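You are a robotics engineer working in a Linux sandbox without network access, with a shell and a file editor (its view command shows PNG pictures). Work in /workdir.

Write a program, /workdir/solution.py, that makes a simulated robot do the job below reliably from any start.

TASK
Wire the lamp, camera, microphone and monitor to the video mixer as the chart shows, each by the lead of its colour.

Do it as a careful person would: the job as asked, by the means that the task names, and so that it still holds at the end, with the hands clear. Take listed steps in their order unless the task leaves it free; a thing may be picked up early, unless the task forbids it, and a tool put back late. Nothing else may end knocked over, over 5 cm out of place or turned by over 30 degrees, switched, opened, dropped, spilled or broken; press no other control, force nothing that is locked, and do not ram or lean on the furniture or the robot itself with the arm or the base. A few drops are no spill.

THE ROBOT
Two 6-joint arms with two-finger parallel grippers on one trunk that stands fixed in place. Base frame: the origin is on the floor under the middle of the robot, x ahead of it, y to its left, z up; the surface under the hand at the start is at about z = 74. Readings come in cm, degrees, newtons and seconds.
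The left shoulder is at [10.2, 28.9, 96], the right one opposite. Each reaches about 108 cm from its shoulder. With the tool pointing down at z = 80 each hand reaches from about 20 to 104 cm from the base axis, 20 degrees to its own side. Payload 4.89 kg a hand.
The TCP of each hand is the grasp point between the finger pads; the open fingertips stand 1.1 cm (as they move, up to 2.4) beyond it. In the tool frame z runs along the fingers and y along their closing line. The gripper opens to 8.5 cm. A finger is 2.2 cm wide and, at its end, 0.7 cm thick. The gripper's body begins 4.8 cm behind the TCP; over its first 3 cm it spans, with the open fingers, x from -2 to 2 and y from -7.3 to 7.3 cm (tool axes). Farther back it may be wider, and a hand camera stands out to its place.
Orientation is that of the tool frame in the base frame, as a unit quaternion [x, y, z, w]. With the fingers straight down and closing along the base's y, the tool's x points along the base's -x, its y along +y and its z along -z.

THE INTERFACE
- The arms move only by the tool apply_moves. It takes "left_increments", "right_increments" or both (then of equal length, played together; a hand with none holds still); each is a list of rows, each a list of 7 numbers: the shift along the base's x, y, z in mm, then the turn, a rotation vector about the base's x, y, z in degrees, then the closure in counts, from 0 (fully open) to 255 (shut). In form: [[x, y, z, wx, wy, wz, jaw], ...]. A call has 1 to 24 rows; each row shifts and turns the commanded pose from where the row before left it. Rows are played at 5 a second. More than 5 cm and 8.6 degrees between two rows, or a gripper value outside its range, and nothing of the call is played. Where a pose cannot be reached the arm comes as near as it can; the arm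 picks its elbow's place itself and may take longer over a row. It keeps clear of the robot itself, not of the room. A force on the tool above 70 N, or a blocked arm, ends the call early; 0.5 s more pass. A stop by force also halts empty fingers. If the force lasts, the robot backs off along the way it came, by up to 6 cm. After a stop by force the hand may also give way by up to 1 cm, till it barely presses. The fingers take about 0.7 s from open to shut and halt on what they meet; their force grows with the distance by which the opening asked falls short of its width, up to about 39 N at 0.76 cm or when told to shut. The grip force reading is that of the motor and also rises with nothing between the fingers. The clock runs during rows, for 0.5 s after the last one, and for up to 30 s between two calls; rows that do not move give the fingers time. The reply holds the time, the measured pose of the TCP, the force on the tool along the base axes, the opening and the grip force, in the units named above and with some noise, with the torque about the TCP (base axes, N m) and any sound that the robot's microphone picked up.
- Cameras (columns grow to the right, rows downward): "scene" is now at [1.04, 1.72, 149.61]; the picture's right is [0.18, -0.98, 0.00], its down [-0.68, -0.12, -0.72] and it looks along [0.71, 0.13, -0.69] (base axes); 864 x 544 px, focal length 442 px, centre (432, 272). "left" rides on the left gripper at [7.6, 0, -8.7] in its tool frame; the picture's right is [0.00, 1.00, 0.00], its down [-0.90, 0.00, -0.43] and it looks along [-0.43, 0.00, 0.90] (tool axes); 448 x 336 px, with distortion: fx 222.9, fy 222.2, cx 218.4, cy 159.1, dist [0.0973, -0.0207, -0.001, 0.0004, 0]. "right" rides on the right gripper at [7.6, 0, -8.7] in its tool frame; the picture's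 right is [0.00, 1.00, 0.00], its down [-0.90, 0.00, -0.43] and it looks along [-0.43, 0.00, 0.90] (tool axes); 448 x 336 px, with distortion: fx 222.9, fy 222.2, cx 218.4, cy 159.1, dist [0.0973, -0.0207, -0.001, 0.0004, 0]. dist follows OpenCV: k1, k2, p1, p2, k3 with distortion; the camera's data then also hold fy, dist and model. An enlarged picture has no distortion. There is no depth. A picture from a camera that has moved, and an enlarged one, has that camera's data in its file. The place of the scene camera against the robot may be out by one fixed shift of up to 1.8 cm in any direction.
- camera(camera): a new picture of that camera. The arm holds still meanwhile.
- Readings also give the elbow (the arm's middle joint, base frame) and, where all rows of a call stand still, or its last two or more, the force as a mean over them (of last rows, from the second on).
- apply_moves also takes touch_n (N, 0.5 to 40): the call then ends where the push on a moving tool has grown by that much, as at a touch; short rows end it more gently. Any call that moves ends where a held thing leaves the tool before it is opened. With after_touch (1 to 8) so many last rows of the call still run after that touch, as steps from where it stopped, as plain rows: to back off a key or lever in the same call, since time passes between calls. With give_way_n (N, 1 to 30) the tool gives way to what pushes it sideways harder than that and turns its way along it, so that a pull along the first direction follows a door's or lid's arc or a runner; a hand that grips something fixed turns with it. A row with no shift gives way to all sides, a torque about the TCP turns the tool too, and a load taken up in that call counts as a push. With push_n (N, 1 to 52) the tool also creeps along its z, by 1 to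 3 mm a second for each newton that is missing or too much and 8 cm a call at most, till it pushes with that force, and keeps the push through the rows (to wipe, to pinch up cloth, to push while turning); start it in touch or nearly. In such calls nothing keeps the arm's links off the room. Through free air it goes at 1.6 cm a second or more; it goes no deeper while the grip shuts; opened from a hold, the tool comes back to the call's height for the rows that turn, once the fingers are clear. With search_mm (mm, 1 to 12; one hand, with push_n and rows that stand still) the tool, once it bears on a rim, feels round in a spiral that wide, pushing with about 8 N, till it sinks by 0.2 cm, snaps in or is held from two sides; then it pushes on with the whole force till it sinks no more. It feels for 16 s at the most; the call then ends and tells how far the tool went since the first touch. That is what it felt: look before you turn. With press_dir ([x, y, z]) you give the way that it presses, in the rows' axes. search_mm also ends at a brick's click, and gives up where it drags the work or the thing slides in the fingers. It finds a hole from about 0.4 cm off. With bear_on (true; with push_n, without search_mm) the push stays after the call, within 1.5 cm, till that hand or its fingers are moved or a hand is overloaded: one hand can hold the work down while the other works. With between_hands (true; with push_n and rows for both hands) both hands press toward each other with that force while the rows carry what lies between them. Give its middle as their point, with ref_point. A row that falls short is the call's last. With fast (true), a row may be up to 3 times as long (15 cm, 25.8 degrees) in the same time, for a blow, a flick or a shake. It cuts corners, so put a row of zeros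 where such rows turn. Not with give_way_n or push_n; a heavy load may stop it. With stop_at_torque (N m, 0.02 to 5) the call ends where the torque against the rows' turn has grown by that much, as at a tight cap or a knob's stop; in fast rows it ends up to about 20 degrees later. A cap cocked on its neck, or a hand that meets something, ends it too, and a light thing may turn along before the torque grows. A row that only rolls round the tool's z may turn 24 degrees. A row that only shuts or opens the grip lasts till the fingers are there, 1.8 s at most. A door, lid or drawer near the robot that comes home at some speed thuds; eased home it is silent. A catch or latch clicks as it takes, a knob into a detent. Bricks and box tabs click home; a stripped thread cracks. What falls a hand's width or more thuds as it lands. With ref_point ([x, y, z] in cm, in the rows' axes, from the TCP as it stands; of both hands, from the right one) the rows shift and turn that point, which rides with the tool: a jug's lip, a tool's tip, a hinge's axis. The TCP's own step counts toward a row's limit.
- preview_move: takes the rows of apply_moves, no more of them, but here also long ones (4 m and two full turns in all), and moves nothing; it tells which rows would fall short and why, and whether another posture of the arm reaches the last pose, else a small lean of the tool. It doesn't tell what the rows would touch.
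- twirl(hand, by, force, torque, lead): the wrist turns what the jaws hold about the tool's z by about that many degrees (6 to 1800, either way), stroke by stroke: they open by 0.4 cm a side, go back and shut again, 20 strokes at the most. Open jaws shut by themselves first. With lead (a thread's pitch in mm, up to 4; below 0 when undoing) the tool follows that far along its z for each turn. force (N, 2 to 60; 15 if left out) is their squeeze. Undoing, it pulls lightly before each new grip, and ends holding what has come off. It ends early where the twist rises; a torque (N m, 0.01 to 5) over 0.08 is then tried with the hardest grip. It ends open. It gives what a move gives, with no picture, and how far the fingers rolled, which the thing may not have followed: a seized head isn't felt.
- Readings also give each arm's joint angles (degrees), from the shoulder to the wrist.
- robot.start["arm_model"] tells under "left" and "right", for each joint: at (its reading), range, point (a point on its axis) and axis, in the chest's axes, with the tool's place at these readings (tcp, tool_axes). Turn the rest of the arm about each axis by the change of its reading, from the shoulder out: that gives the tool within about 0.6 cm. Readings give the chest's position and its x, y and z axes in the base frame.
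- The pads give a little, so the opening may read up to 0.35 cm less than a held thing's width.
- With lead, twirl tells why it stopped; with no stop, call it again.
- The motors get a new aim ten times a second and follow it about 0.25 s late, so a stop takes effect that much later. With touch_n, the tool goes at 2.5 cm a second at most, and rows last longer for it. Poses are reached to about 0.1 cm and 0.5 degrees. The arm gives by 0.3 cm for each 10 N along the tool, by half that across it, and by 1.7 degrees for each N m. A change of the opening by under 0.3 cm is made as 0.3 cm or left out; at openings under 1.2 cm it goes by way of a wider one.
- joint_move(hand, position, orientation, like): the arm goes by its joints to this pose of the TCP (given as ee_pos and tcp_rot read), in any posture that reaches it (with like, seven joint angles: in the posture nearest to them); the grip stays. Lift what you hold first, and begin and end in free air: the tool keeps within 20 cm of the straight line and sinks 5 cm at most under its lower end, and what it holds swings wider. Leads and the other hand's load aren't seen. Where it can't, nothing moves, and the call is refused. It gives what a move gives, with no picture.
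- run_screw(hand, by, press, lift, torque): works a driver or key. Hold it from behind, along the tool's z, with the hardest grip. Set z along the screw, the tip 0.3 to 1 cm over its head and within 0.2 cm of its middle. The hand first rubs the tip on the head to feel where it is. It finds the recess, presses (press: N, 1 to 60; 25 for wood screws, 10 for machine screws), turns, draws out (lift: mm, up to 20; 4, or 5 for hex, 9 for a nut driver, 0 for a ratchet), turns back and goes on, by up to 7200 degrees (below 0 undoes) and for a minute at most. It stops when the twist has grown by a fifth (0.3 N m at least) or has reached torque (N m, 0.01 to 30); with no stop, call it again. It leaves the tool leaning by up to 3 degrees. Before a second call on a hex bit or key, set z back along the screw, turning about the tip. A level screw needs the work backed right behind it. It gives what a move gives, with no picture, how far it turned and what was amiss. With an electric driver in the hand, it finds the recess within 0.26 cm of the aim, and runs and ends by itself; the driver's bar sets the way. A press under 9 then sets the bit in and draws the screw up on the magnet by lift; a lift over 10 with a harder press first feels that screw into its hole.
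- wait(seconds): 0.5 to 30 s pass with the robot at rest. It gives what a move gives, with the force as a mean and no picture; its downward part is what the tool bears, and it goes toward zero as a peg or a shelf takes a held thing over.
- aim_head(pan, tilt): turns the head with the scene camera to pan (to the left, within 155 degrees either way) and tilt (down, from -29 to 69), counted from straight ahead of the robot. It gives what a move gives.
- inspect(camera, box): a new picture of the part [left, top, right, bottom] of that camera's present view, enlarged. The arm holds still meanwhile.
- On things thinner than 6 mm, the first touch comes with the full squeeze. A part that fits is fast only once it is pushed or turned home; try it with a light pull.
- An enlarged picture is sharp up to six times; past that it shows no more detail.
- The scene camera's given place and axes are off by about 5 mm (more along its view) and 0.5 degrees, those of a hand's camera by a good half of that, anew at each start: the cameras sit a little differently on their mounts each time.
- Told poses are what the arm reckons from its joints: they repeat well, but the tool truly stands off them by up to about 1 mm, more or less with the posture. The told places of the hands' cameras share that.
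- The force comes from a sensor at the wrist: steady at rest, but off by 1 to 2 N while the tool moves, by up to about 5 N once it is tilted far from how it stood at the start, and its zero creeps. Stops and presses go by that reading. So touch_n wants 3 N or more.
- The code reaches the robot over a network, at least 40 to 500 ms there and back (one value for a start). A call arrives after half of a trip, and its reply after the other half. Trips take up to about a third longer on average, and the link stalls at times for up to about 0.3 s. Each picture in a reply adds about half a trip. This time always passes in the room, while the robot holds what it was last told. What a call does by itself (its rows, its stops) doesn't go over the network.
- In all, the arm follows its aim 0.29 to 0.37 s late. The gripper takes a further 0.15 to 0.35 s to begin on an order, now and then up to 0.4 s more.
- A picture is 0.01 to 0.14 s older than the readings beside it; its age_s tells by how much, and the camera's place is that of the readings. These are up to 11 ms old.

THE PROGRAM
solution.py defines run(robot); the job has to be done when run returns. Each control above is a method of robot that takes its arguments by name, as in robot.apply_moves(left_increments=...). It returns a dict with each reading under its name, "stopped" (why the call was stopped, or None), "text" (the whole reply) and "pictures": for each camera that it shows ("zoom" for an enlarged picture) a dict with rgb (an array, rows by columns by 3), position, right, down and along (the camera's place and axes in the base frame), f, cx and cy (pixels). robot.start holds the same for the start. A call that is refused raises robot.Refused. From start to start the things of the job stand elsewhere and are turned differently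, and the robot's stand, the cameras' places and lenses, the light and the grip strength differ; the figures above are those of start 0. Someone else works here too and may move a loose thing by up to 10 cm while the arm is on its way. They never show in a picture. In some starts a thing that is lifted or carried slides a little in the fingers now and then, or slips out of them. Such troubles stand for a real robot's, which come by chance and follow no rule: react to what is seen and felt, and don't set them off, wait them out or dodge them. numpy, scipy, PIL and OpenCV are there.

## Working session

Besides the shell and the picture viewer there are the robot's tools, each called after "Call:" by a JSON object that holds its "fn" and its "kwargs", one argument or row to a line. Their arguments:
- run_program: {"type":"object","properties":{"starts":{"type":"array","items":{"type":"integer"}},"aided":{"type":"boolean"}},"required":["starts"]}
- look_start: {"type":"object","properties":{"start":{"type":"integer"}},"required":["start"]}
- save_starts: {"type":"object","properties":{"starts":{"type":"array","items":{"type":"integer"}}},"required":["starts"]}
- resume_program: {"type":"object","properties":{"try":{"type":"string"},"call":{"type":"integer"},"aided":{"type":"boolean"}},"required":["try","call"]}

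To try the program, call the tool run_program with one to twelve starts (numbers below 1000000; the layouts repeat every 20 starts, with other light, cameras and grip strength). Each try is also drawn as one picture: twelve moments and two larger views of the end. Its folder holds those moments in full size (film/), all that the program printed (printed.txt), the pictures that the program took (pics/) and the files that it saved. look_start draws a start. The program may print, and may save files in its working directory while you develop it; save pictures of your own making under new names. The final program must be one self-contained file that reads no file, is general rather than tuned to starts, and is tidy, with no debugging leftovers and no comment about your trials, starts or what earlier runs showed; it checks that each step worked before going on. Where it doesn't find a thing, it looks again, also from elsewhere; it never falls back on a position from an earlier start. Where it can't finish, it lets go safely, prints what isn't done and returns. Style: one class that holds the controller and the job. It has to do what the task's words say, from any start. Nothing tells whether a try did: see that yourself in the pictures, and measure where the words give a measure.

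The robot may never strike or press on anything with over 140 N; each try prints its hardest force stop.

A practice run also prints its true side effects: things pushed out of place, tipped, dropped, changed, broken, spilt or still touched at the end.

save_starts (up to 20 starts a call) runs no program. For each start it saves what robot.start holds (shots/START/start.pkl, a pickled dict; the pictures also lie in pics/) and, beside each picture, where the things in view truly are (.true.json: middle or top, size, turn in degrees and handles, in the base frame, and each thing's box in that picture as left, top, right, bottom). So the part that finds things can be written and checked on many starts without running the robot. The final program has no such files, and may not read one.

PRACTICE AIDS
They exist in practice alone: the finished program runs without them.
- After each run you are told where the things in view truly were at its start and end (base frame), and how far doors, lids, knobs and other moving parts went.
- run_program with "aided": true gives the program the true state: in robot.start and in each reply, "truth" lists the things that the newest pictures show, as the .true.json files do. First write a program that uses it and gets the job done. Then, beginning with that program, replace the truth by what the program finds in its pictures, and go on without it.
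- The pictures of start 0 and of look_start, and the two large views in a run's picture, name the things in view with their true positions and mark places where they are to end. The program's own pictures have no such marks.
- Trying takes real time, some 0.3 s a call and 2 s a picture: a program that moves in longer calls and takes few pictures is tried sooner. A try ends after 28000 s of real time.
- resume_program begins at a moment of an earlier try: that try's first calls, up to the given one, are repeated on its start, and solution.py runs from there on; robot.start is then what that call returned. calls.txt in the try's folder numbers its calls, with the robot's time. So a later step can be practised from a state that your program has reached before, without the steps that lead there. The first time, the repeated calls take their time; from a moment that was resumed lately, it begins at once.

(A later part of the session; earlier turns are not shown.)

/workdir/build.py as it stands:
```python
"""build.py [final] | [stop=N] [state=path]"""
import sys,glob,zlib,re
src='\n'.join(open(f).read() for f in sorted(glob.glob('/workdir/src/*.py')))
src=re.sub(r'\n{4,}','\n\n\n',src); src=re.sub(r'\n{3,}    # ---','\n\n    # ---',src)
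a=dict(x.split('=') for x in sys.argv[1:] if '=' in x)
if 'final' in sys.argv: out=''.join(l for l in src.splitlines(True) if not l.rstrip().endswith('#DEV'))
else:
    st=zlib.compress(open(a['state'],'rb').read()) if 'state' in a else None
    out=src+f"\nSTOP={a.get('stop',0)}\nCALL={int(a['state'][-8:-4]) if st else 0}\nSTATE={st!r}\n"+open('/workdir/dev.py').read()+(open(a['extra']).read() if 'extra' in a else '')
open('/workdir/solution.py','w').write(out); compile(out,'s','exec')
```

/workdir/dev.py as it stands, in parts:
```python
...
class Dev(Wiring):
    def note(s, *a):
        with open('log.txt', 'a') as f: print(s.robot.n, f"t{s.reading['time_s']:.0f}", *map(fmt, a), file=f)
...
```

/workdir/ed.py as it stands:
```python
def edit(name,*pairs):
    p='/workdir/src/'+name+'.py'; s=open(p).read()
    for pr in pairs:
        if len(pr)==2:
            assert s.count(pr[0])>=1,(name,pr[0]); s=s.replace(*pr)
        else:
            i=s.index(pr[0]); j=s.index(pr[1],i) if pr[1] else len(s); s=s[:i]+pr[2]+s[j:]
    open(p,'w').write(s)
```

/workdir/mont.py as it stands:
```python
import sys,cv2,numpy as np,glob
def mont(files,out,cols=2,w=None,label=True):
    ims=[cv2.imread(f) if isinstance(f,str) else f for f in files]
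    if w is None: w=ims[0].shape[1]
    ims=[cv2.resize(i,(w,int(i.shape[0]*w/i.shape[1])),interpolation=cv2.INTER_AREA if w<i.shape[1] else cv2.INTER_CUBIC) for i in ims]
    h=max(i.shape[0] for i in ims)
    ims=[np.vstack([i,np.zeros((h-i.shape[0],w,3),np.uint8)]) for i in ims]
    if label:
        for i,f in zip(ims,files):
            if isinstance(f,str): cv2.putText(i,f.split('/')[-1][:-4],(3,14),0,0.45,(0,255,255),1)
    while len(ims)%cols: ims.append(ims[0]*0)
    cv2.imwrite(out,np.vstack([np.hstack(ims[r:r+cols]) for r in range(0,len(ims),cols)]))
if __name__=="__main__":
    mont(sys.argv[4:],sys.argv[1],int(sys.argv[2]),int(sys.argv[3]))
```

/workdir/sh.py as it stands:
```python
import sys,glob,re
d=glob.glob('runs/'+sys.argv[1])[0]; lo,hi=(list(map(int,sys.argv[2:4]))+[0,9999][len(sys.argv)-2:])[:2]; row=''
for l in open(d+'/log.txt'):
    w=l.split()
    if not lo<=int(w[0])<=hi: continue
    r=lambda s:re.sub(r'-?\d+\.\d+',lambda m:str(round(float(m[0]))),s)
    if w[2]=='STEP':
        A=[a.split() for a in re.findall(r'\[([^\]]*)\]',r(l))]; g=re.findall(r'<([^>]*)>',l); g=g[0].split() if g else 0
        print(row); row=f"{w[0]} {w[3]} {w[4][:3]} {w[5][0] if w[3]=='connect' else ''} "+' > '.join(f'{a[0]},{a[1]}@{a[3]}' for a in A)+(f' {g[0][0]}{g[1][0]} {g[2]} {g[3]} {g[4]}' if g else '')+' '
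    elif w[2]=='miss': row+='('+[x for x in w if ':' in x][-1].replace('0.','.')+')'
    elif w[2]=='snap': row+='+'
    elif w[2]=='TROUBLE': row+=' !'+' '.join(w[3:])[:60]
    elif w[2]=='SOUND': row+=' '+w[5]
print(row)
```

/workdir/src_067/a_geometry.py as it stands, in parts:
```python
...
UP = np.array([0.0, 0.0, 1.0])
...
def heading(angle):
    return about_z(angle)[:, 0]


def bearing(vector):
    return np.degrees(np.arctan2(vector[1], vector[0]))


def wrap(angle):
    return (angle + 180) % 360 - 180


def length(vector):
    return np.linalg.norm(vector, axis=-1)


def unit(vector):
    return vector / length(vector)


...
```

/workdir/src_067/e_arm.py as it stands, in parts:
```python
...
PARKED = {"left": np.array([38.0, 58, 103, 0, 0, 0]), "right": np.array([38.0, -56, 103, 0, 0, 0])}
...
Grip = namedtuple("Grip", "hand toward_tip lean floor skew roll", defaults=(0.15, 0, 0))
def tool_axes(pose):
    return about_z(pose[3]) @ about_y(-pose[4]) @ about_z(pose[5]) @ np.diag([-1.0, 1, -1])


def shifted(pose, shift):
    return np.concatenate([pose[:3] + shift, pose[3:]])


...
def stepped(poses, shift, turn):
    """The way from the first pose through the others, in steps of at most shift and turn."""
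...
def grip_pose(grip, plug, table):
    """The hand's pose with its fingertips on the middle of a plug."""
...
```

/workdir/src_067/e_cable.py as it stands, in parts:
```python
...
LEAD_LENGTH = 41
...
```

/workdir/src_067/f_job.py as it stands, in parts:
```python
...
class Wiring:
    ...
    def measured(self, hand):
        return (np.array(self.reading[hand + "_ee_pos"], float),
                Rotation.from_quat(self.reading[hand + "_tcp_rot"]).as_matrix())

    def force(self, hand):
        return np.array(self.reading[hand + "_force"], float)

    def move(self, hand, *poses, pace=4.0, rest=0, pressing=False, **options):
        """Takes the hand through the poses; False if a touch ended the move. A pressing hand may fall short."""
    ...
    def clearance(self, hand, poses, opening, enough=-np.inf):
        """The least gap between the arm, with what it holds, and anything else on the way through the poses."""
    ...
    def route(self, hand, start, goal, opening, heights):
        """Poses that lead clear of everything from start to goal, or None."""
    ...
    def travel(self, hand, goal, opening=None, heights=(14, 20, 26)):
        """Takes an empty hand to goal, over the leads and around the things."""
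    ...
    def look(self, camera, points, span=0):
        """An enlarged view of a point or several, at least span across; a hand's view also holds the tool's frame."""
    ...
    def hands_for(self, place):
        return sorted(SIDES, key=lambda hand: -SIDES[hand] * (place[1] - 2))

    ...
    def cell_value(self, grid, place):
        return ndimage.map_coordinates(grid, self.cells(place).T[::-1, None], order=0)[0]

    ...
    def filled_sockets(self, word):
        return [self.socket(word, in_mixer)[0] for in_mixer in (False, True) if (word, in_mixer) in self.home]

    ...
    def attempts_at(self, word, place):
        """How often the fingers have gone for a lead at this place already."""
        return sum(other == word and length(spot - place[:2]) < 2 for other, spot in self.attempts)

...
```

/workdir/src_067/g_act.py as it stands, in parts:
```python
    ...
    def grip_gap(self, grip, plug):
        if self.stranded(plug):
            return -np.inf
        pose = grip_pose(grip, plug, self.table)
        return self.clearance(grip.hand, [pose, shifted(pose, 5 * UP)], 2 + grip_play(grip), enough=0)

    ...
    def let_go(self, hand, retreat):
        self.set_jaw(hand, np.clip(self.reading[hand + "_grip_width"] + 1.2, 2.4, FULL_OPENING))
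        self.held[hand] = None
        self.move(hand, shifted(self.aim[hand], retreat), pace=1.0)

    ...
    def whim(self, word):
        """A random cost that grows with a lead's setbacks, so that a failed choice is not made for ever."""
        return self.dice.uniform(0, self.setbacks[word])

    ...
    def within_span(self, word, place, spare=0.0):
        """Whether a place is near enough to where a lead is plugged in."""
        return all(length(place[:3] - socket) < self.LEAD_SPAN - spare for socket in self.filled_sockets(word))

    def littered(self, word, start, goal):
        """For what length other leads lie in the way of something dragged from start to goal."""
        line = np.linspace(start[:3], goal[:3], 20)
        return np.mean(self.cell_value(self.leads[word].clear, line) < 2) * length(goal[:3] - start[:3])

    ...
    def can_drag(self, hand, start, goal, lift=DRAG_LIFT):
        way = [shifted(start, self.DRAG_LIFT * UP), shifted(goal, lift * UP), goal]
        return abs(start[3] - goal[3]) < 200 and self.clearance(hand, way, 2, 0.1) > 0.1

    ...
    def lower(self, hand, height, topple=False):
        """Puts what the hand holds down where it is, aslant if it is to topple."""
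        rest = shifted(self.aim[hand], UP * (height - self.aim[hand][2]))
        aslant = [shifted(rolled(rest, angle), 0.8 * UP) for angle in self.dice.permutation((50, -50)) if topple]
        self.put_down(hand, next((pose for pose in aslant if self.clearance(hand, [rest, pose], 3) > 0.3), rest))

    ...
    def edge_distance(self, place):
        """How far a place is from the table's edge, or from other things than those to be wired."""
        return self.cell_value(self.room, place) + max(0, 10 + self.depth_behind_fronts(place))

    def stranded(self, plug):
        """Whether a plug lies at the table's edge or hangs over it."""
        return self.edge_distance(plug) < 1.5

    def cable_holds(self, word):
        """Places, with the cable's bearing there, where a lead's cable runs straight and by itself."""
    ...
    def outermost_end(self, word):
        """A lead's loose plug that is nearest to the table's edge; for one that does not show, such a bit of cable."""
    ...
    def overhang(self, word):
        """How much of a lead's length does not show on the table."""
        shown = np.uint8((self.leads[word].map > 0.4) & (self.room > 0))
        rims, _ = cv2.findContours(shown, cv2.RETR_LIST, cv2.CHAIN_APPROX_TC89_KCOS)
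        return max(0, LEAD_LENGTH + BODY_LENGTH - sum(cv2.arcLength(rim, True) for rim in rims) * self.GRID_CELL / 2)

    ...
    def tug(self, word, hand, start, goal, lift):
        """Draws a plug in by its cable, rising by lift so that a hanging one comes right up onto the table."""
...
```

View /workdir/my/a.png

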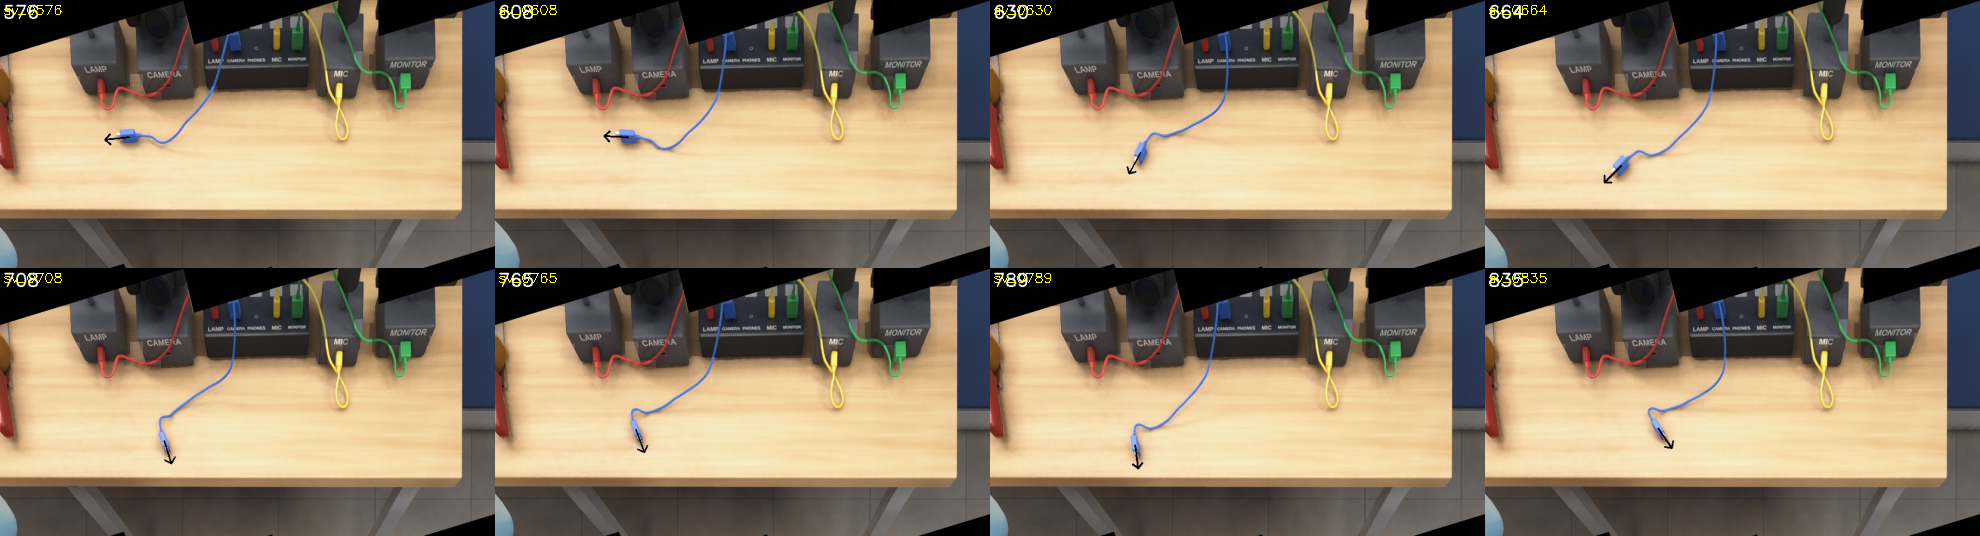

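```bash
cd /workdir && grep -E '^ *50[78] ' runs/067_start486/calls.txt | cut -c1-600; cat > x1.py <<'EOF'

def _work(s):
    h='left'; s.aim[h]=np.array([72.5,9,84.2,1.2,55.9,0]); s.reading=s.robot.start; s.commanded[h]=s.measured(h); s.opening[h]=3.3
    s.aim['right']=PARKED['right'].copy(); s.commanded['right']=s.measured('right')
    way=s.route(h,s.aim[h],PARKED[h],3.3,(20,26,34)); print(np.array(way))
    for k,p in enumerate([s.aim[h],*list(stepped([s.aim[h],*way],5,15))[:7]]):
        s.move(h,p); v=s.look('scene',np.array([72,17,82.]),50); cv2.imwrite(f'q{k}.png',v.rgb[...,::-1]); print(k,p,s.force(h),s.sounds[-1:])
Dev.work=_work
EOF
python build.py state=$(ls runs/067_start486/state_04[67]*.pkl | tail -1) extra=x1.py; ls runs/067_start486/state_0[45]*
```

```text
507 890.6 s apply_moves
508 895.2 s apply_moves
runs/067_start486/state_0401.pkl
runs/067_start486/state_0434.pkl
runs/067_start486/state_0470.pkl
runs/067_start486/state_0507.pkl
runs/067_start486/state_0517.pkl
runs/067_start486/state_0539.pkl
runs/067_start486/state_0549.pkl
runs/067_start486/state_0572.pkl
runs/067_start486/state_0582.pkl
```

Call:
{"fn": "resume_program", "kwargs": {
  "try": "067_start486",
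  "call": 507
}}

```text
start 486: the program ran to its end; ended at 904 s after 17 calls; force stops 0; side effects: none; picture: runs/068_start486/film.png
truly, at the start (base frame, cm): red lead middle [72.4, 28.3, 74.5]; red plug middle [67.3, 30.0, 74.6], turned -93.0 degrees; red plug middle [66.6, 16.0, 74.6], turned -93.0 degrees; blue lead middle [70.1, 11.9, 74.5]; blue plug middle [66.0, 24.5, 74.6], turned -123.0 degrees; blue plug middle [58.4, 12.8, 74.6], turned -123.0 degrees; yellow lead middle [75.3, 4.6, 74.3]; yellow plug middle [64.6, -1.9, 74.6], turned -93.0 degrees; yellow plug middle [65.2, 12.1, 74.6], turned -93.0 degrees; green lead middle [70.6, -23.7, 74.3]; green plug middle [63.0, -31.2, 74.6], turned -73.0 degrees; green plug middle [59.0, -17.8, 74.6], turned -73.0 degrees; video lamp middle [80.1, 36.9, 84.2], turned -87.0 degrees; video camera middle [79.6, 23.6, 82.0], turned -87.0 degrees; desk microphone middle [79.3, -11.6, 84.0], turned -91.0 degrees; field monitor middle [81.1, -24.6, 83.0], turned -89.0 degrees
truly, at the end (base frame, cm): red lead middle [73.9, 25.2, 79.0]; red plug middle [73.1, 36.6, 77.0], turned 93.0 degrees; red plug middle [78.8, 13.2, 80.3], turned -88.0 degrees; blue lead middle [67.8, 10.2, 82.7]; blue plug middle [67.4, 20.3, 75.0], turned 104.0 degrees; blue plug middle [78.8, 9.4, 80.5], turned -89.0 degrees; yellow lead middle [72.5, -8.0, 79.5]; yellow plug middle [72.4, -11.5, 77.0], turned 89.0 degrees; yellow plug middle [79.2, 1.2, 80.1], turned -88.0 degrees; green lead middle [75.5, -14.0, 81.5]; green plug middle [74.0, -24.7, 77.0], turned 92.0 degrees; green plug middle [79.3, -2.8, 80.4], turned -90.0 degrees
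truly, parts that move: brown carton back bottom flap turns from 90 (shut) to 0 (open) degrees: 0 at the start, 0 to 0 on the way, 0 at the end
[[ 67.5   9.   94.1   1.2  55.9   0. ]
 [ 38.   58.  103.    0.    0.    0. ]]
[ WARN:0@1539.648] global loadsave.cpp:1063 imwrite_ Unsupported depth image for selected encoder is fallbacked to CV_8U.
0 [72.5  9.  84.2  1.2 55.9  0. ] [-1.1  0.5 -0.8] ['heard: snap']
1 [70.83  9.   87.5   1.2  55.9   0.  ] [ 1.4  2.5 -4.6] ['heard: snap']
2 [69.17  9.   90.8   1.2  55.9   0.  ] [-0.6  0.2 -0.4] ['heard: pop']
3 [67.5  9.  94.1  1.2 55.9  0. ] [-1.4  0.2 -0.6] ['heard: pop']
4 [65.04 13.08 94.84  1.1  51.24  0.  ] [-0.7  0.  -0.5] ['heard: pop']
5 [62.58 17.17 95.58  1.   46.58  0.  ] [-1.1 -0.2 -0.7] ['heard: pop']
6 [60.12 21.25 96.33  0.9  41.92  0.  ] [ 0.1  0.  -0.3] ['heard: pop']
7 [57.67 25.33 97.07  0.8  37.27  0.  ] [-1.2  0.4  0.3] ['heard: thud']
Not plugged in: CAMERA lead at the mixer
```

```bash
cd /workdir && ls runs/068_start486/film; python mont.py my/a.png 3 660 runs/068_start486/q{0,1,2}.png $(ls runs/068_start486/film/*.png | sed -n '1p;4p;6p')
```

```text
00_0s.png
01_40s.png
02_86s.png
03_109s.png
04_138s.png
05_186s.png
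06_292s.png
07_363s.png
08_453s.png
09_569s.png
10_780s.png
11_904s.png
```

View /workdir/my/a.png

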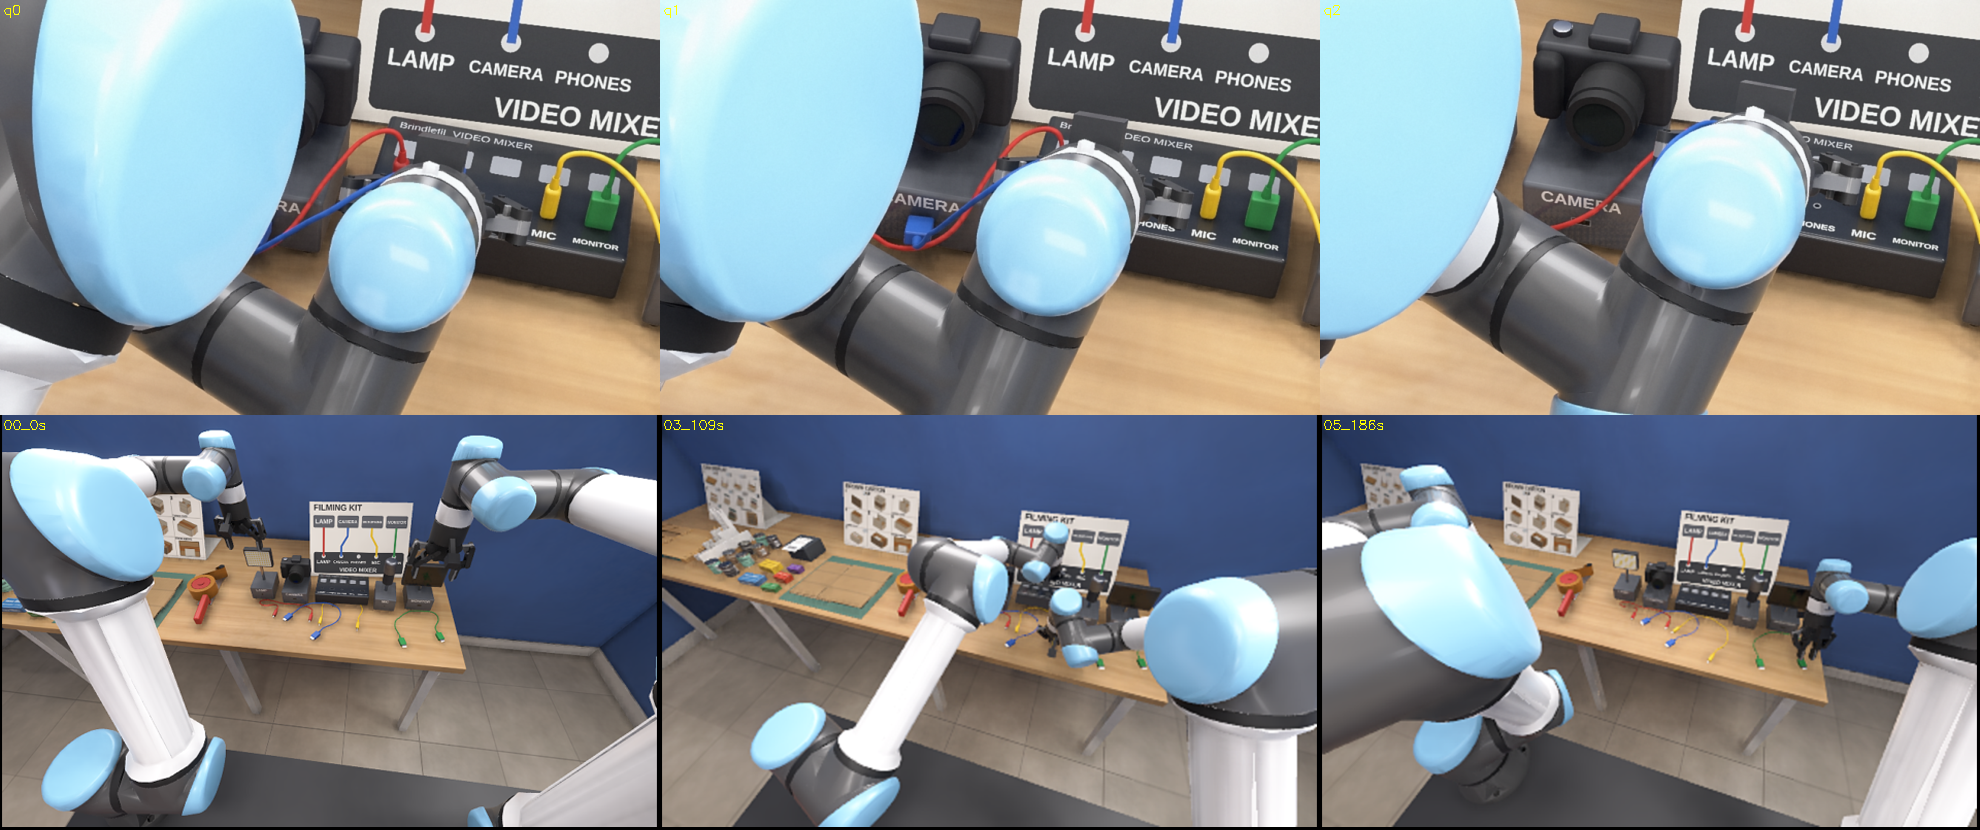

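```bash
cd /workdir && cat > x1.py <<'EOF'

def _work(s):
    h='left'; s.aim[h]=np.array([72.5,9,84.2,1.2,55.9,0]); s.reading=s.robot.start; s.commanded[h]=s.measured(h); s.opening[h]=3.3
    s.aim['right']=PARKED['right'].copy(); s.commanded['right']=s.measured('right')
    out=s.aim[h]+(-10,0,0,0,-15,0)
    way=s.route(h,out,PARKED[h],3.3,(20,26,34))
    for k,p in enumerate([*stepped([s.aim[h],out],2,15),*list(stepped([out,*way],4,15))[:4]]):
        s.move(h,p,pace=1.0); print(k,p,s.force(h),s.sounds[-1:])
        if k in (1,4,7): v=s.look('scene',np.array([72,17,82.]),50); cv2.imwrite(f'q{k}.png',np.uint8(v.rgb[...,::-1]))
Dev.work=_work
EOF
python build.py state=runs/067_start486/state_0470.pkl extra=x1.py
```

```text
(no output)
```

Call:
{"fn": "resume_program", "kwargs": {
  "try": "067_start486",
  "call": 507
}}

```text
start 486: the program ran to its end; ended at 907 s after 13 calls; force stops 0; side effects: fk blue lead is still touched; picture: runs/069_start486/film.png
truly, at the start (base frame, cm): red lead middle [72.4, 28.3, 74.5]; red plug middle [67.3, 30.0, 74.6], turned -93.0 degrees; red plug middle [66.6, 16.0, 74.6], turned -93.0 degrees; blue lead middle [70.1, 11.9, 74.5]; blue plug middle [66.0, 24.5, 74.6], turned -123.0 degrees; blue plug middle [58.4, 12.8, 74.6], turned -123.0 degrees; yellow lead middle [75.3, 4.6, 74.3]; yellow plug middle [64.6, -1.9, 74.6], turned -93.0 degrees; yellow plug middle [65.2, 12.1, 74.6], turned -93.0 degrees; green lead middle [70.6, -23.7, 74.3]; green plug middle [63.0, -31.2, 74.6], turned -73.0 degrees; green plug middle [59.0, -17.8, 74.6], turned -73.0 degrees; video lamp middle [80.1, 36.9, 84.2], turned -87.0 degrees; video camera middle [79.6, 23.6, 82.0], turned -87.0 degrees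; desk microphone middle [79.3, -11.6, 84.0], turned -91.0 degrees; field monitor middle [81.1, -24.6, 83.0], turned -89.0 degrees
truly, at the end (base frame, cm): red lead middle [73.6, 25.4, 78.8]; red plug middle [73.1, 36.6, 77.0], turned 93.0 degrees; red plug middle [78.1, 13.3, 80.3], turned -86.0 degrees; blue lead middle [37.2, 64.5, 103.6]; blue plug middle [38.5, 64.5, 91.7], turned -32.0 degrees; yellow lead middle [72.5, -8.0, 79.5]; yellow plug middle [72.4, -11.5, 77.0], turned 89.0 degrees; yellow plug middle [78.9, 1.3, 80.1], turned -86.0 degrees; green lead middle [75.5, -14.0, 81.5]; green plug middle [74.0, -24.7, 77.0], turned 92.0 degrees; green plug middle [79.1, -2.7, 80.4], turned -88.0 degrees
truly, parts that move: brown carton right bottom flap turns from 90 (shut) to 0 (open) degrees: -0 at the start, -0 to -0 on the way, -0 at the end
0 [70.5  9.  84.2  1.2 52.9  0. ] [-0.5  0.5 -0.4] ['heard: snap']
1 [68.5  9.  84.2  1.2 49.9  0. ] [ 1.1  0.9 -1.5] ['heard: snap']
2 [66.5  9.  84.2  1.2 46.9  0. ] [ 6.3  0.4 -4.7] ['heard: snap']
3 [64.5  9.  84.2  1.2 43.9  0. ] [-1.6  0.8 -0.2] ['heard: pop, pop']
4 [62.5  9.  84.2  1.2 40.9  0. ] [-0.5  0.3  0.2] ['heard: pop, pop']
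5 [60.83  9.   87.5   1.2  40.9   0.  ] [-1.2  0.4  0.1] ['heard: pop, pop']
6 [59.17  9.   90.8   1.2  40.9   0.  ] [-1.1  0.3 -0.5] ['heard: pop, pop']
7 [57.5  9.  94.1  1.2 40.9  0. ] [-0.7  0.1 -0.7] ['heard: pop, pop']
8 [56.11 12.5  94.74  1.11 37.98  0.  ] [-0.7  0.   0.2] ['heard: pop, pop']
Not plugged in: CAMERA lead at the mixer
```

```bash
cd /workdir && cat > x1.py <<'EOF'

def _work(s):
    h='left'; s.aim[h]=np.array([72.5,9,84.2,1.2,55.9,0]); s.reading=s.robot.start; s.commanded[h]=s.measured(h); s.opening[h]=3.3
    s.aim['right']=PARKED['right'].copy(); s.commanded['right']=s.measured('right')
    s.travel('right',np.array([72,-3,104,70,25,0]),8.5,(30,34))
    def pic(k): v=s.look('right',np.array([72,11,85.]),32); cv2.imwrite(f'q{k}.png',np.uint8(v.rgb[...,::-1]))
    pic(0); cv2.imwrite('l0.png',s.robot.camera(camera='left')['pictures']['left']['rgb'][...,::-1])
    a=s.aim[h].copy()
    for k,d in enumerate([(-1.2,0,0.8,0,0,0),(-2.4,0,1.6,0,0,0),(-3.6,0,2.4,0,0,0)]):
        s.move(h,a+d,pace=1.0,rest=2); print(k,s.force(h),s.sounds[-1:]); pic(k+1)
    s.park=lambda *a:0
Dev.work=_work
EOF
python build.py state=runs/067_start486/state_0470.pkl extra=x1.py
```

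```text
(no output)
```

Call:
{"fn": "resume_program", "kwargs": {
  "try": "067_start486",
  "call": 507
}}

```text
start 486: the program ran to its end; ended at 901 s after 9 calls; force stops 0; side effects: fk blue lead is still touched; picture: runs/070_start486/film.png
truly, at the start (base frame, cm): red lead middle [72.4, 28.3, 74.5]; red plug middle [67.3, 30.0, 74.6], turned -93.0 degrees; red plug middle [66.6, 16.0, 74.6], turned -93.0 degrees; blue lead middle [70.1, 11.9, 74.5]; blue plug middle [66.0, 24.5, 74.6], turned -123.0 degrees; blue plug middle [58.4, 12.8, 74.6], turned -123.0 degrees; yellow lead middle [75.3, 4.6, 74.3]; yellow plug middle [64.6, -1.9, 74.6], turned -93.0 degrees; yellow plug middle [65.2, 12.1, 74.6], turned -93.0 degrees; green lead middle [70.6, -23.7, 74.3]; green plug middle [63.0, -31.2, 74.6], turned -73.0 degrees; green plug middle [59.0, -17.8, 74.6], turned -73.0 degrees; video lamp middle [80.1, 36.9, 84.2], turned -87.0 degrees; video camera middle [79.6, 23.6, 82.0], turned -87.0 degrees; desk microphone middle [79.3, -11.6, 84.0], turned -91.0 degrees; field monitor middle [81.1, -24.6, 83.0], turned -89.0 degrees
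truly, at the end (base frame, cm): red lead middle [73.1, 24.3, 79.0]; red plug middle [73.1, 36.6, 77.0], turned 93.0 degrees; red plug middle [78.8, 13.2, 80.3], turned -88.0 degrees; blue lead middle [67.9, 15.0, 86.1]; blue plug middle [71.9, 22.8, 77.6], turned 103.0 degrees; blue plug middle [78.4, 9.2, 80.5], turned -89.0 degrees; yellow lead middle [72.5, -8.0, 79.5]; yellow plug middle [72.4, -11.5, 77.0], turned 89.0 degrees; yellow plug middle [79.2, 1.2, 80.1], turned -88.0 degrees; green lead middle [75.5, -14.0, 81.5]; green plug middle [74.0, -24.7, 77.0], turned 92.0 degrees; green plug middle [79.3, -2.8, 80.4], turned -90.0 degrees; video mixer middle [82.0, 5.2, 76.4], turned -89.0 degrees; video camera middle [79.6, 23.6, 82.0], turned -87.0 degrees; desk microphone middle [79.3, -11.6, 84.0], turned -91.0 degrees; video lamp middle [80.2, 37.0, 84.2], turned -87.0 degrees
0 [-0.4  0.7 -0.6] ['heard: snap']
1 [ 0.1  0.6 -1.5] ['heard: snap']
2 [ 4.8  1.7 -5.6] ['heard: snap']
Not plugged in: CAMERA lead at the mixer
```

```bash
cd /workdir && python mont.py my/a.png 3 660 runs/070_start486/{q0,q3,l0}.png
```

```text
(no output)
```

View /workdir/my/a.png

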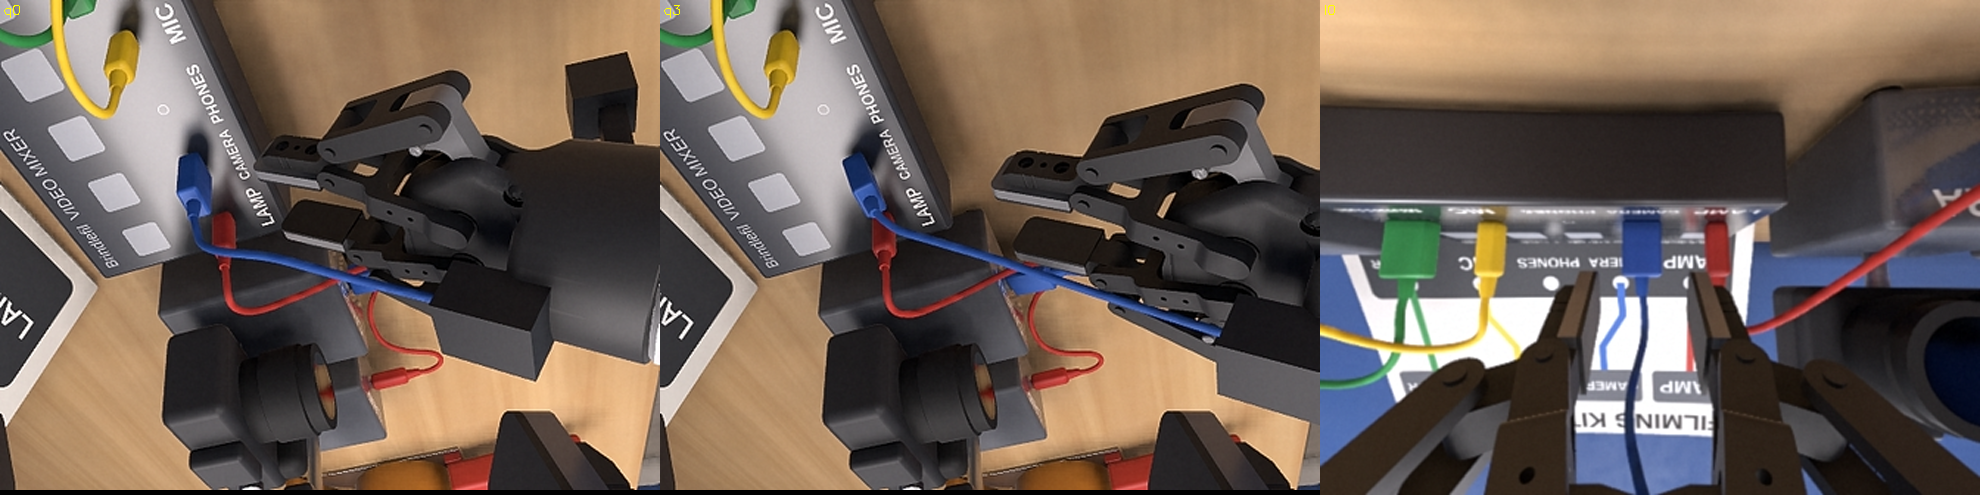

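```bash
cd /workdir && python - <<'EOF'
from ed import edit
edit('g_act',
("""        self.let_go(hand, -5 * tool_axes(mouth)[:, 2])

""","""        self.let_go(hand, -5 * tool_axes(mouth)[:, 2])
        if in_mixer:
            self.back_out(hand, np.sign(self.poses[word][1] - place[1]))

    def back_out(self, hand, side):
        \"\"\"Draws an empty hand away from the mixer, rolling it out of a loop of the cable if one holds it back.\"\"\"
        near = self.aim[hand]
        away = -tool_axes(near)[:, 2]
        for spin in side * np.array((0, 80, -80)):
            start = shifted(near, away) + (0, 0, 0, 0, 0, spin)
            if self.clearance(hand, [self.aim[hand], start, shifted(start, 13 * away)], self.opening[hand]) > 0:
                self.move(hand, start, pace=1.0, rest=2)
                self.note('back out', spin)  #DEV
                if self.move(hand, shifted(start, 13 * away), pace=0.4, touch_n=3):
                    return
                self.note('HELD BACK', spin, self.force(hand), self.aim[hand])  #DEV
                self.move(hand, start, pace=1.0)

"""))
EOF
cat > x1.py <<'EOF'

def _work(s):
    h='left'; s.aim[h]=np.array([72.5,9,84.2,1.2,55.9,0]); s.reading=s.robot.start; s.commanded[h]=s.measured(h); s.opening[h]=3.3
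    s.aim['right']=PARKED['right'].copy(); s.commanded['right']=s.measured('right')
    print(tool_axes(s.aim[h]+(0,0,0,0,0,80))@(-1,0,0))
    s.back_out(h,SIGN); print(s.sounds)
Dev.work=_work
EOF
python - <<'EOF'
import sys; sys.argv=['x']
exec(open('/workdir/src/a_geometry.py').read()); exec(open('/workdir/src/e_arm.py').read())
print(tool_axes(np.array([72.5,9,84.2,1.2,55.9,80]))@(-1,0,0))
EOF
sed -i 's/SIGN/1/' x1.py; python build.py state=runs/067_start486/state_0470.pkl extra=x1.py
```

```text
[0.07670833 0.9866306  0.14379117]
```

Call:
{"fn": "resume_program", "kwargs": {
  "try": "067_start486",
  "call": 507
}}

```text
start 486: the program ran to its end; ended at 916 s after 8 calls; force stops 0; side effects: none; picture: runs/071_start486/film.png
truly, at the start (base frame, cm): red lead middle [72.4, 28.3, 74.5]; red plug middle [67.3, 30.0, 74.6], turned -93.0 degrees; red plug middle [66.6, 16.0, 74.6], turned -93.0 degrees; blue lead middle [70.1, 11.9, 74.5]; blue plug middle [66.0, 24.5, 74.6], turned -123.0 degrees; blue plug middle [58.4, 12.8, 74.6], turned -123.0 degrees; yellow lead middle [75.3, 4.6, 74.3]; yellow plug middle [64.6, -1.9, 74.6], turned -93.0 degrees; yellow plug middle [65.2, 12.1, 74.6], turned -93.0 degrees; green lead middle [70.6, -23.7, 74.3]; green plug middle [63.0, -31.2, 74.6], turned -73.0 degrees; green plug middle [59.0, -17.8, 74.6], turned -73.0 degrees; video lamp middle [80.1, 36.9, 84.2], turned -87.0 degrees; video camera middle [79.6, 23.6, 82.0], turned -87.0 degrees; desk microphone middle [79.3, -11.6, 84.0], turned -91.0 degrees; field monitor middle [81.1, -24.6, 83.0], turned -89.0 degrees
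truly, at the end (base frame, cm): red lead middle [73.1, 24.3, 78.8]; red plug middle [73.1, 36.6, 77.0], turned 93.0 degrees; red plug middle [78.8, 13.2, 80.3], turned -88.0 degrees; blue lead middle [68.3, 13.1, 83.4]; blue plug middle [71.8, 23.0, 77.2], turned 99.0 degrees; blue plug middle [78.8, 9.2, 80.4], turned -89.0 degrees; yellow lead middle [72.5, -8.0, 79.5]; yellow plug middle [72.4, -11.5, 77.0], turned 89.0 degrees; yellow plug middle [79.2, 1.2, 80.1], turned -88.0 degrees; green lead middle [75.5, -14.0, 81.5]; green plug middle [74.0, -24.7, 77.0], turned 92.0 degrees; green plug middle [79.3, -2.8, 80.4], turned -90.0 degrees
truly, parts that move: brown carton right bottom flap turns from 90 (shut) to 0 (open) degrees: -0 at the start, -0 to -0 on the way, -0 at the end
[0.08 0.99 0.14]
['heard: snap']
Not plugged in: CAMERA lead at the mixer
```

```bash
cd /workdir && cat runs/071_start486/{log,moves}.txt | cut -c1-220
```

```text
471 t892 back out 0
472 t894 HELD BACK 0 [-0.3 0.7 -1.1] [69.92 8.95 85.95 1.2 55.9 0]
474 t901 back out 80
471 l [71.7 9 84.8 1.2 55.9 0] dev [0.05 -0.05 0.09] [-0.3 0.4 -0.3] F [-0 0 -1]
472 l [69.9 8.9 85.9 1.2 55.9 0] dev [-0.02 0.03 -0.03] [-0.1 -0.2 -0.2] F [-0 1 -1] stopped in row 8 (left hand): the force on the tool changed by as much as was asked; the commanded pose now lies on the row's line, as 
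473 l [71.7 9 84.8 1.2 55.9 0] dev [-0.01 0.03 0.03] [0.4 -0 0.3] F [-2 0 0]
474 l [71.7 9 84.8 1.2 55.9 80] dev [0.02 -0.05 -0.03] [0 0.5 -0.1] F [-1 0 1]
476 l [60.9 8.8 92 1.2 55.9 80] dev [-0.02 -0.04 0.03] [0.2 -0 -0.1] F [-1 1 0]
478 l [38 58 103 0 0 0] dev [0.02 -0.06 0.03] [0.2 0 0.1] F [-1 -0 -0]
```

```bash
cd /workdir && python - <<'EOF'
from ed import edit
edit('g_act',
("""        self.move(hand, shifted(goal, self.DRAG_LIFT * UP), pace=1.5, touch_n=4.5)
        self.lower(hand, goal[2], topple=self.held[hand].width < self.things[word].plug.width - 0.3)
""","""        on_edge = self.held[hand].width < self.things[word].plug.width - 0.3
        if self.move(hand, shifted(goal, self.DRAG_LIFT * UP), pace=1.5, touch_n=4.5) and on_edge:
            self.straighten(word, grip)
        self.lower(hand, goal[2], topple=on_edge)

    def straighten(self, word, grip):
        \"\"\"Draws a lead that is plugged in just taut and comes back, since a kink can hold a flat plug on its edge.\"\"\"
        hand, start = grip.hand, self.aim[grip.hand]
        for socket in self.filled_sockets(word):
            plug = np.array([socket[0] - LEAD_LENGTH + 8, socket[1], socket[2] + 1, 180, 0])
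            slack = grip_pose(grip, plug, self.table)
            taut = shifted(slack, (-10, 0, 0))
            if self.clearance(hand, [start, slack, taut], 2) > 0.1:
                if self.move(hand, slack, pace=0.5, touch_n=4.5):
                    self.move(hand, taut, pace=0.15, touch_n=3)
                self.note('taut', socket - self.aim[hand][:3], self.force(hand))  #DEV
                self.move(hand, start, pace=1.5)
"""),
("""    def plan_tugs(self, word, only_stranded=False):""","""    def tug(self, word, hand, start, goal, lift):""",
'''    def drags(self, word, end):
        """Ways to draw a plug after its cable: the cost, where the cable is held and laid down, and the lift."""
        for hold, distance, turn in product(self.cable_holds(word), (6, 9, 12, 15, 18), range(-75, 76, 25)):
            slack = length(hold[:3] - end)
            spot = shifted(hold, distance * heading(bearing(hold[:3] - end) + turn))
            gain = self.cell_value(self.room, spot[:3] - (slack + 2) * unit(spot[:3] - end))
            if self.cell_value(self.room, spot) > 3 and self.within_span(word, spot, min(slack, 18)):
                yield 0.2 * slack + 0.05 * distance + 0.01 * abs(turn) - min(gain, 6), hold, spot, self.DRAG_LIFT

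    def hoists(self, word, end):
        """Like drags, for a hanging plug: it is lifted and swung round, as a cable pushed back would spring out."""
        hanging, sockets = self.overhang(word), self.filled_sockets(word)
        for hold in sorted(self.cable_holds(word), key=lambda hold: length(hold[:3] - end))[:8]:
            slack = length(hold[:3] - end) + hanging
            lift = np.clip(slack + 3, 11, 18)
            outward = hold[3] + 180 * (heading(hold[3]) @ (end - hold[:3]) < 0)
            for distance, direction, turn in product((9, 13, 17, 21), range(0, 360, 15), range(-120, 121, 30)):
                spot = shifted(hold, distance * heading(direction)) + (0, 0, 0, turn, 0)
                landing = shifted(spot, slack * heading(outward + turn))
                room = self.cell_value(self.room, np.linspace(spot, 1.3 * landing - 0.3 * spot, 4)).min()
                cost = (0.3 * slack + 0.05 * distance + 0.005 * abs(turn) - min(room, 10)
                        + 0.5 * max(0, 7 + max(map(self.depth_behind_fronts, (spot, landing)))))
                for socket in sockets:
                    reach = max(length(hold[:3] - socket), self.LEAD_SPAN - slack)
                    cost += (abs(wrap(outward + turn - bearing(spot[:3] - socket))) / 40
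                             + 0.3 * max(0, length(hold[:3] - socket) - length(spot[:3] - socket))
                             + 2 * max(0, length(spot[:3] + lift * UP - socket) - reach))
                if room > 3:
                    yield cost + 0.1 * self.littered(word, spot, landing), hold, spot, lift

    def plan_tugs(self, word, only_stranded=False):
        """The best way, if any, to fetch a stranded, hidden or hemmed in plug by its cable, with its cost."""
        end = self.outermost_end(word)
        if self.tugs[word] >= 7 or end is None or (only_stranded and not self.stranded(end)):
            return []
        options = [(cost + 0.1 * self.littered(word, hold, spot) + 2 * self.attempts_at(word, hold)
                    + 0.3 * self.whim(word), hold, spot, lift)
                   for cost, hold, spot, lift in (self.drags if self.edge_distance(end) else self.hoists)(word, end)]
        for cost, hold, spot, lift in sorted(options, key=lambda option: option[0]):
            for hand, lean in product(self.hands_for(hold), (0, 20, -20)):
                grip = Grip(hand, False, lean, 0.1)
                start, goal = (grip_pose(grip, place, self.table) for place in (hold, spot))
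                if self.grip_gap(grip, hold) > 0.5 and self.can_drag(hand, start, goal, lift):
                    return [(cost + 30, partial(self.tug, word, hand, start, goal, lift))]
        return []

'''))
EOF
ls runs/067_start492/state_03* runs/046_start452/state_02[23]* runs/040_start414/state_02[34]*; python build.py state=runs/067_start492/state_0339.pkl stop=420
```

```text
runs/040_start414/state_0239.pkl
runs/046_start452/state_0232.pkl
runs/067_start492/state_0308.pkl
runs/067_start492/state_0339.pkl
runs/067_start492/state_0369.pkl
```

Call:
{"fn": "resume_program", "kwargs": {
  "try": "067_start492",
  "call": 339
}}

```text
start 492: the program ran to its end; ended at 860 s after 90 calls; force stops 0; side effects: none; picture: runs/072_start492/film.png
truly, at the start (base frame, cm): red lead middle [72.3, 39.6, 74.3]; red plug middle [65.4, 49.9, 74.6], turned -112.0 degrees; red plug middle [60.2, 36.9, 74.6], turned -112.0 degrees; blue lead middle [74.1, 19.6, 74.6]; blue plug middle [71.1, 26.0, 74.6], turned -110.0 degrees; blue plug middle [66.4, 12.8, 74.6], turned -110.0 degrees; yellow lead middle [73.2, -3.3, 74.3]; yellow plug middle [61.2, -6.8, 74.6], turned -107.0 degrees; yellow plug middle [65.4, 6.5, 74.6], turned -107.0 degrees; green lead middle [67.6, -18.7, 74.3]; green plug middle [60.3, -28.6, 74.6], turned -71.0 degrees; green plug middle [55.7, -15.4, 74.6], turned -71.0 degrees; video lamp middle [79.4, 41.6, 84.3], turned -86.0 degrees; video camera middle [81.8, 28.4, 82.0], turned -92.0 degrees; field monitor middle [81.8, -20.7, 83.0], turned -97.0 degrees; red tape gun middle [72.4, 65.4, 76.9], turned 10.0 degrees
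truly, at the end (base frame, cm): red lead middle [60.9, 37.5, 74.8]; red plug middle [72.3, 41.1, 77.0], turned 94.0 degrees; red plug middle [58.2, 49.8, 74.6], turned 170.0 degrees; blue lead middle [63.6, 18.0, 76.8]; blue plug middle [50.8, 11.6, 74.6], turned -136.0 degrees; blue plug middle [74.1, 28.5, 77.1], turned 90.0 degrees; yellow lead middle [73.1, -9.9, 75.2]; yellow plug middle [61.2, -7.3, 74.6], turned -125.0 degrees; yellow plug middle [77.5, -7.0, 77.0], turned 91.0 degrees; green lead middle [71.2, -5.2, 79.4]; green plug middle [78.4, 1.9, 80.5], turned -90.0 degrees; green plug middle [74.8, -19.7, 77.0], turned 81.0 degrees
truly, parts that move: brown carton right bottom flap turns from 90 (shut) to 0 (open) degrees: -0 at the start, -0 to -0 on the way, -0 at the end
Not plugged in: LAMP lead at the mixer, CAMERA lead at the mixer, MIC lead at the mixer
```

```bash
cd /workdir && python sh.py 072_start492; python build.py state=runs/067_start486/state_0549.pkl stop=720
```

```text
343 tug CAM  53,27@9 > 65,15@69 
390 connect MON T 66,-23@201 rT 28 0.15 0 +
```

Call:
{"fn": "resume_program", "kwargs": {
  "try": "067_start486",
  "call": 549
}}

```text
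start 486: the program ran to its end; ended at 1371 s after 186 calls; force stops 0; side effects: none; picture: runs/073_start486/film.png
truly, at the start (base frame, cm): red lead middle [72.4, 28.3, 74.5]; red plug middle [67.3, 30.0, 74.6], turned -93.0 degrees; red plug middle [66.6, 16.0, 74.6], turned -93.0 degrees; blue lead middle [70.1, 11.9, 74.5]; blue plug middle [66.0, 24.5, 74.6], turned -123.0 degrees; blue plug middle [58.4, 12.8, 74.6], turned -123.0 degrees; yellow lead middle [75.3, 4.6, 74.3]; yellow plug middle [64.6, -1.9, 74.6], turned -93.0 degrees; yellow plug middle [65.2, 12.1, 74.6], turned -93.0 degrees; green lead middle [70.6, -23.7, 74.3]; green plug middle [63.0, -31.2, 74.6], turned -73.0 degrees; green plug middle [59.0, -17.8, 74.6], turned -73.0 degrees; video lamp middle [80.1, 36.9, 84.2], turned -87.0 degrees; video camera middle [79.6, 23.6, 82.0], turned -87.0 degrees; desk microphone middle [79.3, -11.6, 84.0], turned -91.0 degrees; field monitor middle [81.1, -24.6, 83.0], turned -89.0 degrees
truly, at the end (base frame, cm): red lead middle [73.9, 25.2, 79.0]; red plug middle [73.1, 36.6, 77.0], turned 93.0 degrees; red plug middle [78.9, 13.2, 80.3], turned -88.0 degrees; blue lead middle [68.9, 15.0, 77.2]; blue plug middle [57.4, 26.7, 75.2], turned 6.0 degrees; blue plug middle [78.8, 9.2, 80.4], turned -89.0 degrees; yellow lead middle [72.5, -8.0, 79.5]; yellow plug middle [72.4, -11.5, 77.0], turned 89.0 degrees; yellow plug middle [79.2, 1.2, 80.1], turned -90.0 degrees; green lead middle [75.5, -14.0, 81.5]; green plug middle [74.0, -24.7, 77.0], turned 92.0 degrees; green plug middle [79.3, -2.8, 80.4], turned -90.0 degrees
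truly, parts that move: brown carton right bottom flap turns from 90 (shut) to 0 (open) degrees: -0 at the start, -0 to -0 on the way, -0 at the end; brown carton back bottom flap turns from 90 (shut) to 0 (open) degrees: 0 at the start, 0 to 0 on the way, 0 at the end
Setback with the CAMERA lead: the blue plug does not show clearly
Setback with the CAMERA lead: the fingers missed the blue cable
Setback with the CAMERA lead: the blue plug does not show clearly
Setback with the CAMERA lead: the fingers closed to 1.2 cm on the blue plug
Not plugged in: CAMERA lead at the device
```

```bash
cd /workdir && python sh.py 073_start486; grep -E 'taut|strain' runs/07[23]*/log.txt; python mont.py my/a.png 4 495 $(ls runs/072_start492/sv_*jpg runs/073_start486/sv_*jpg | head -12)
```

```text
554 shift CAM  65,28@93 > 61,31@-40 lT 0 0.55 0 
582 connect CAM F 64,33@101 lF 20 0.15 0  !the blue plug does not show clearly
592 shift CAM  64,33@100 > 60,31@20 lT 0 0.55 0 
620 tug CAM  72,10@-25 > 60,13@-25  !the fingers missed the blue cable
633 connect CAM F 62,29@499 rF 20 0.15 0  !the blue plug does not show clearly
644 shift CAM  62,29@499 > 57,27@20 lT 0 0.55 0 
671 connect CAM F 60,31@493 rF 20 0.15 0  !the fingers closed to 1.2 cm on the blue plug
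693 shift CAM  60,31@491 > 56,28@40 lT 0 0.55 0 
720 press_home CAM   
runs/072_start492/log.txt:379 t749 strain 6.39
runs/073_start486/log.txt:570 t1021 taut [39.52 0 -3.15] [2.3 0.8 0.5]
runs/073_start486/log.txt:608 t1107 taut [39.87 0 -3.15] [2.8 0.3 0.4]
runs/073_start486/log.txt:659 t1219 taut [39.62 0 -3.15] [2.9 0.3 0.2]
runs/073_start486/log.txt:708 t1320 taut [39.37 0 -3.15] [1.8 -0.4 -0.1]
```

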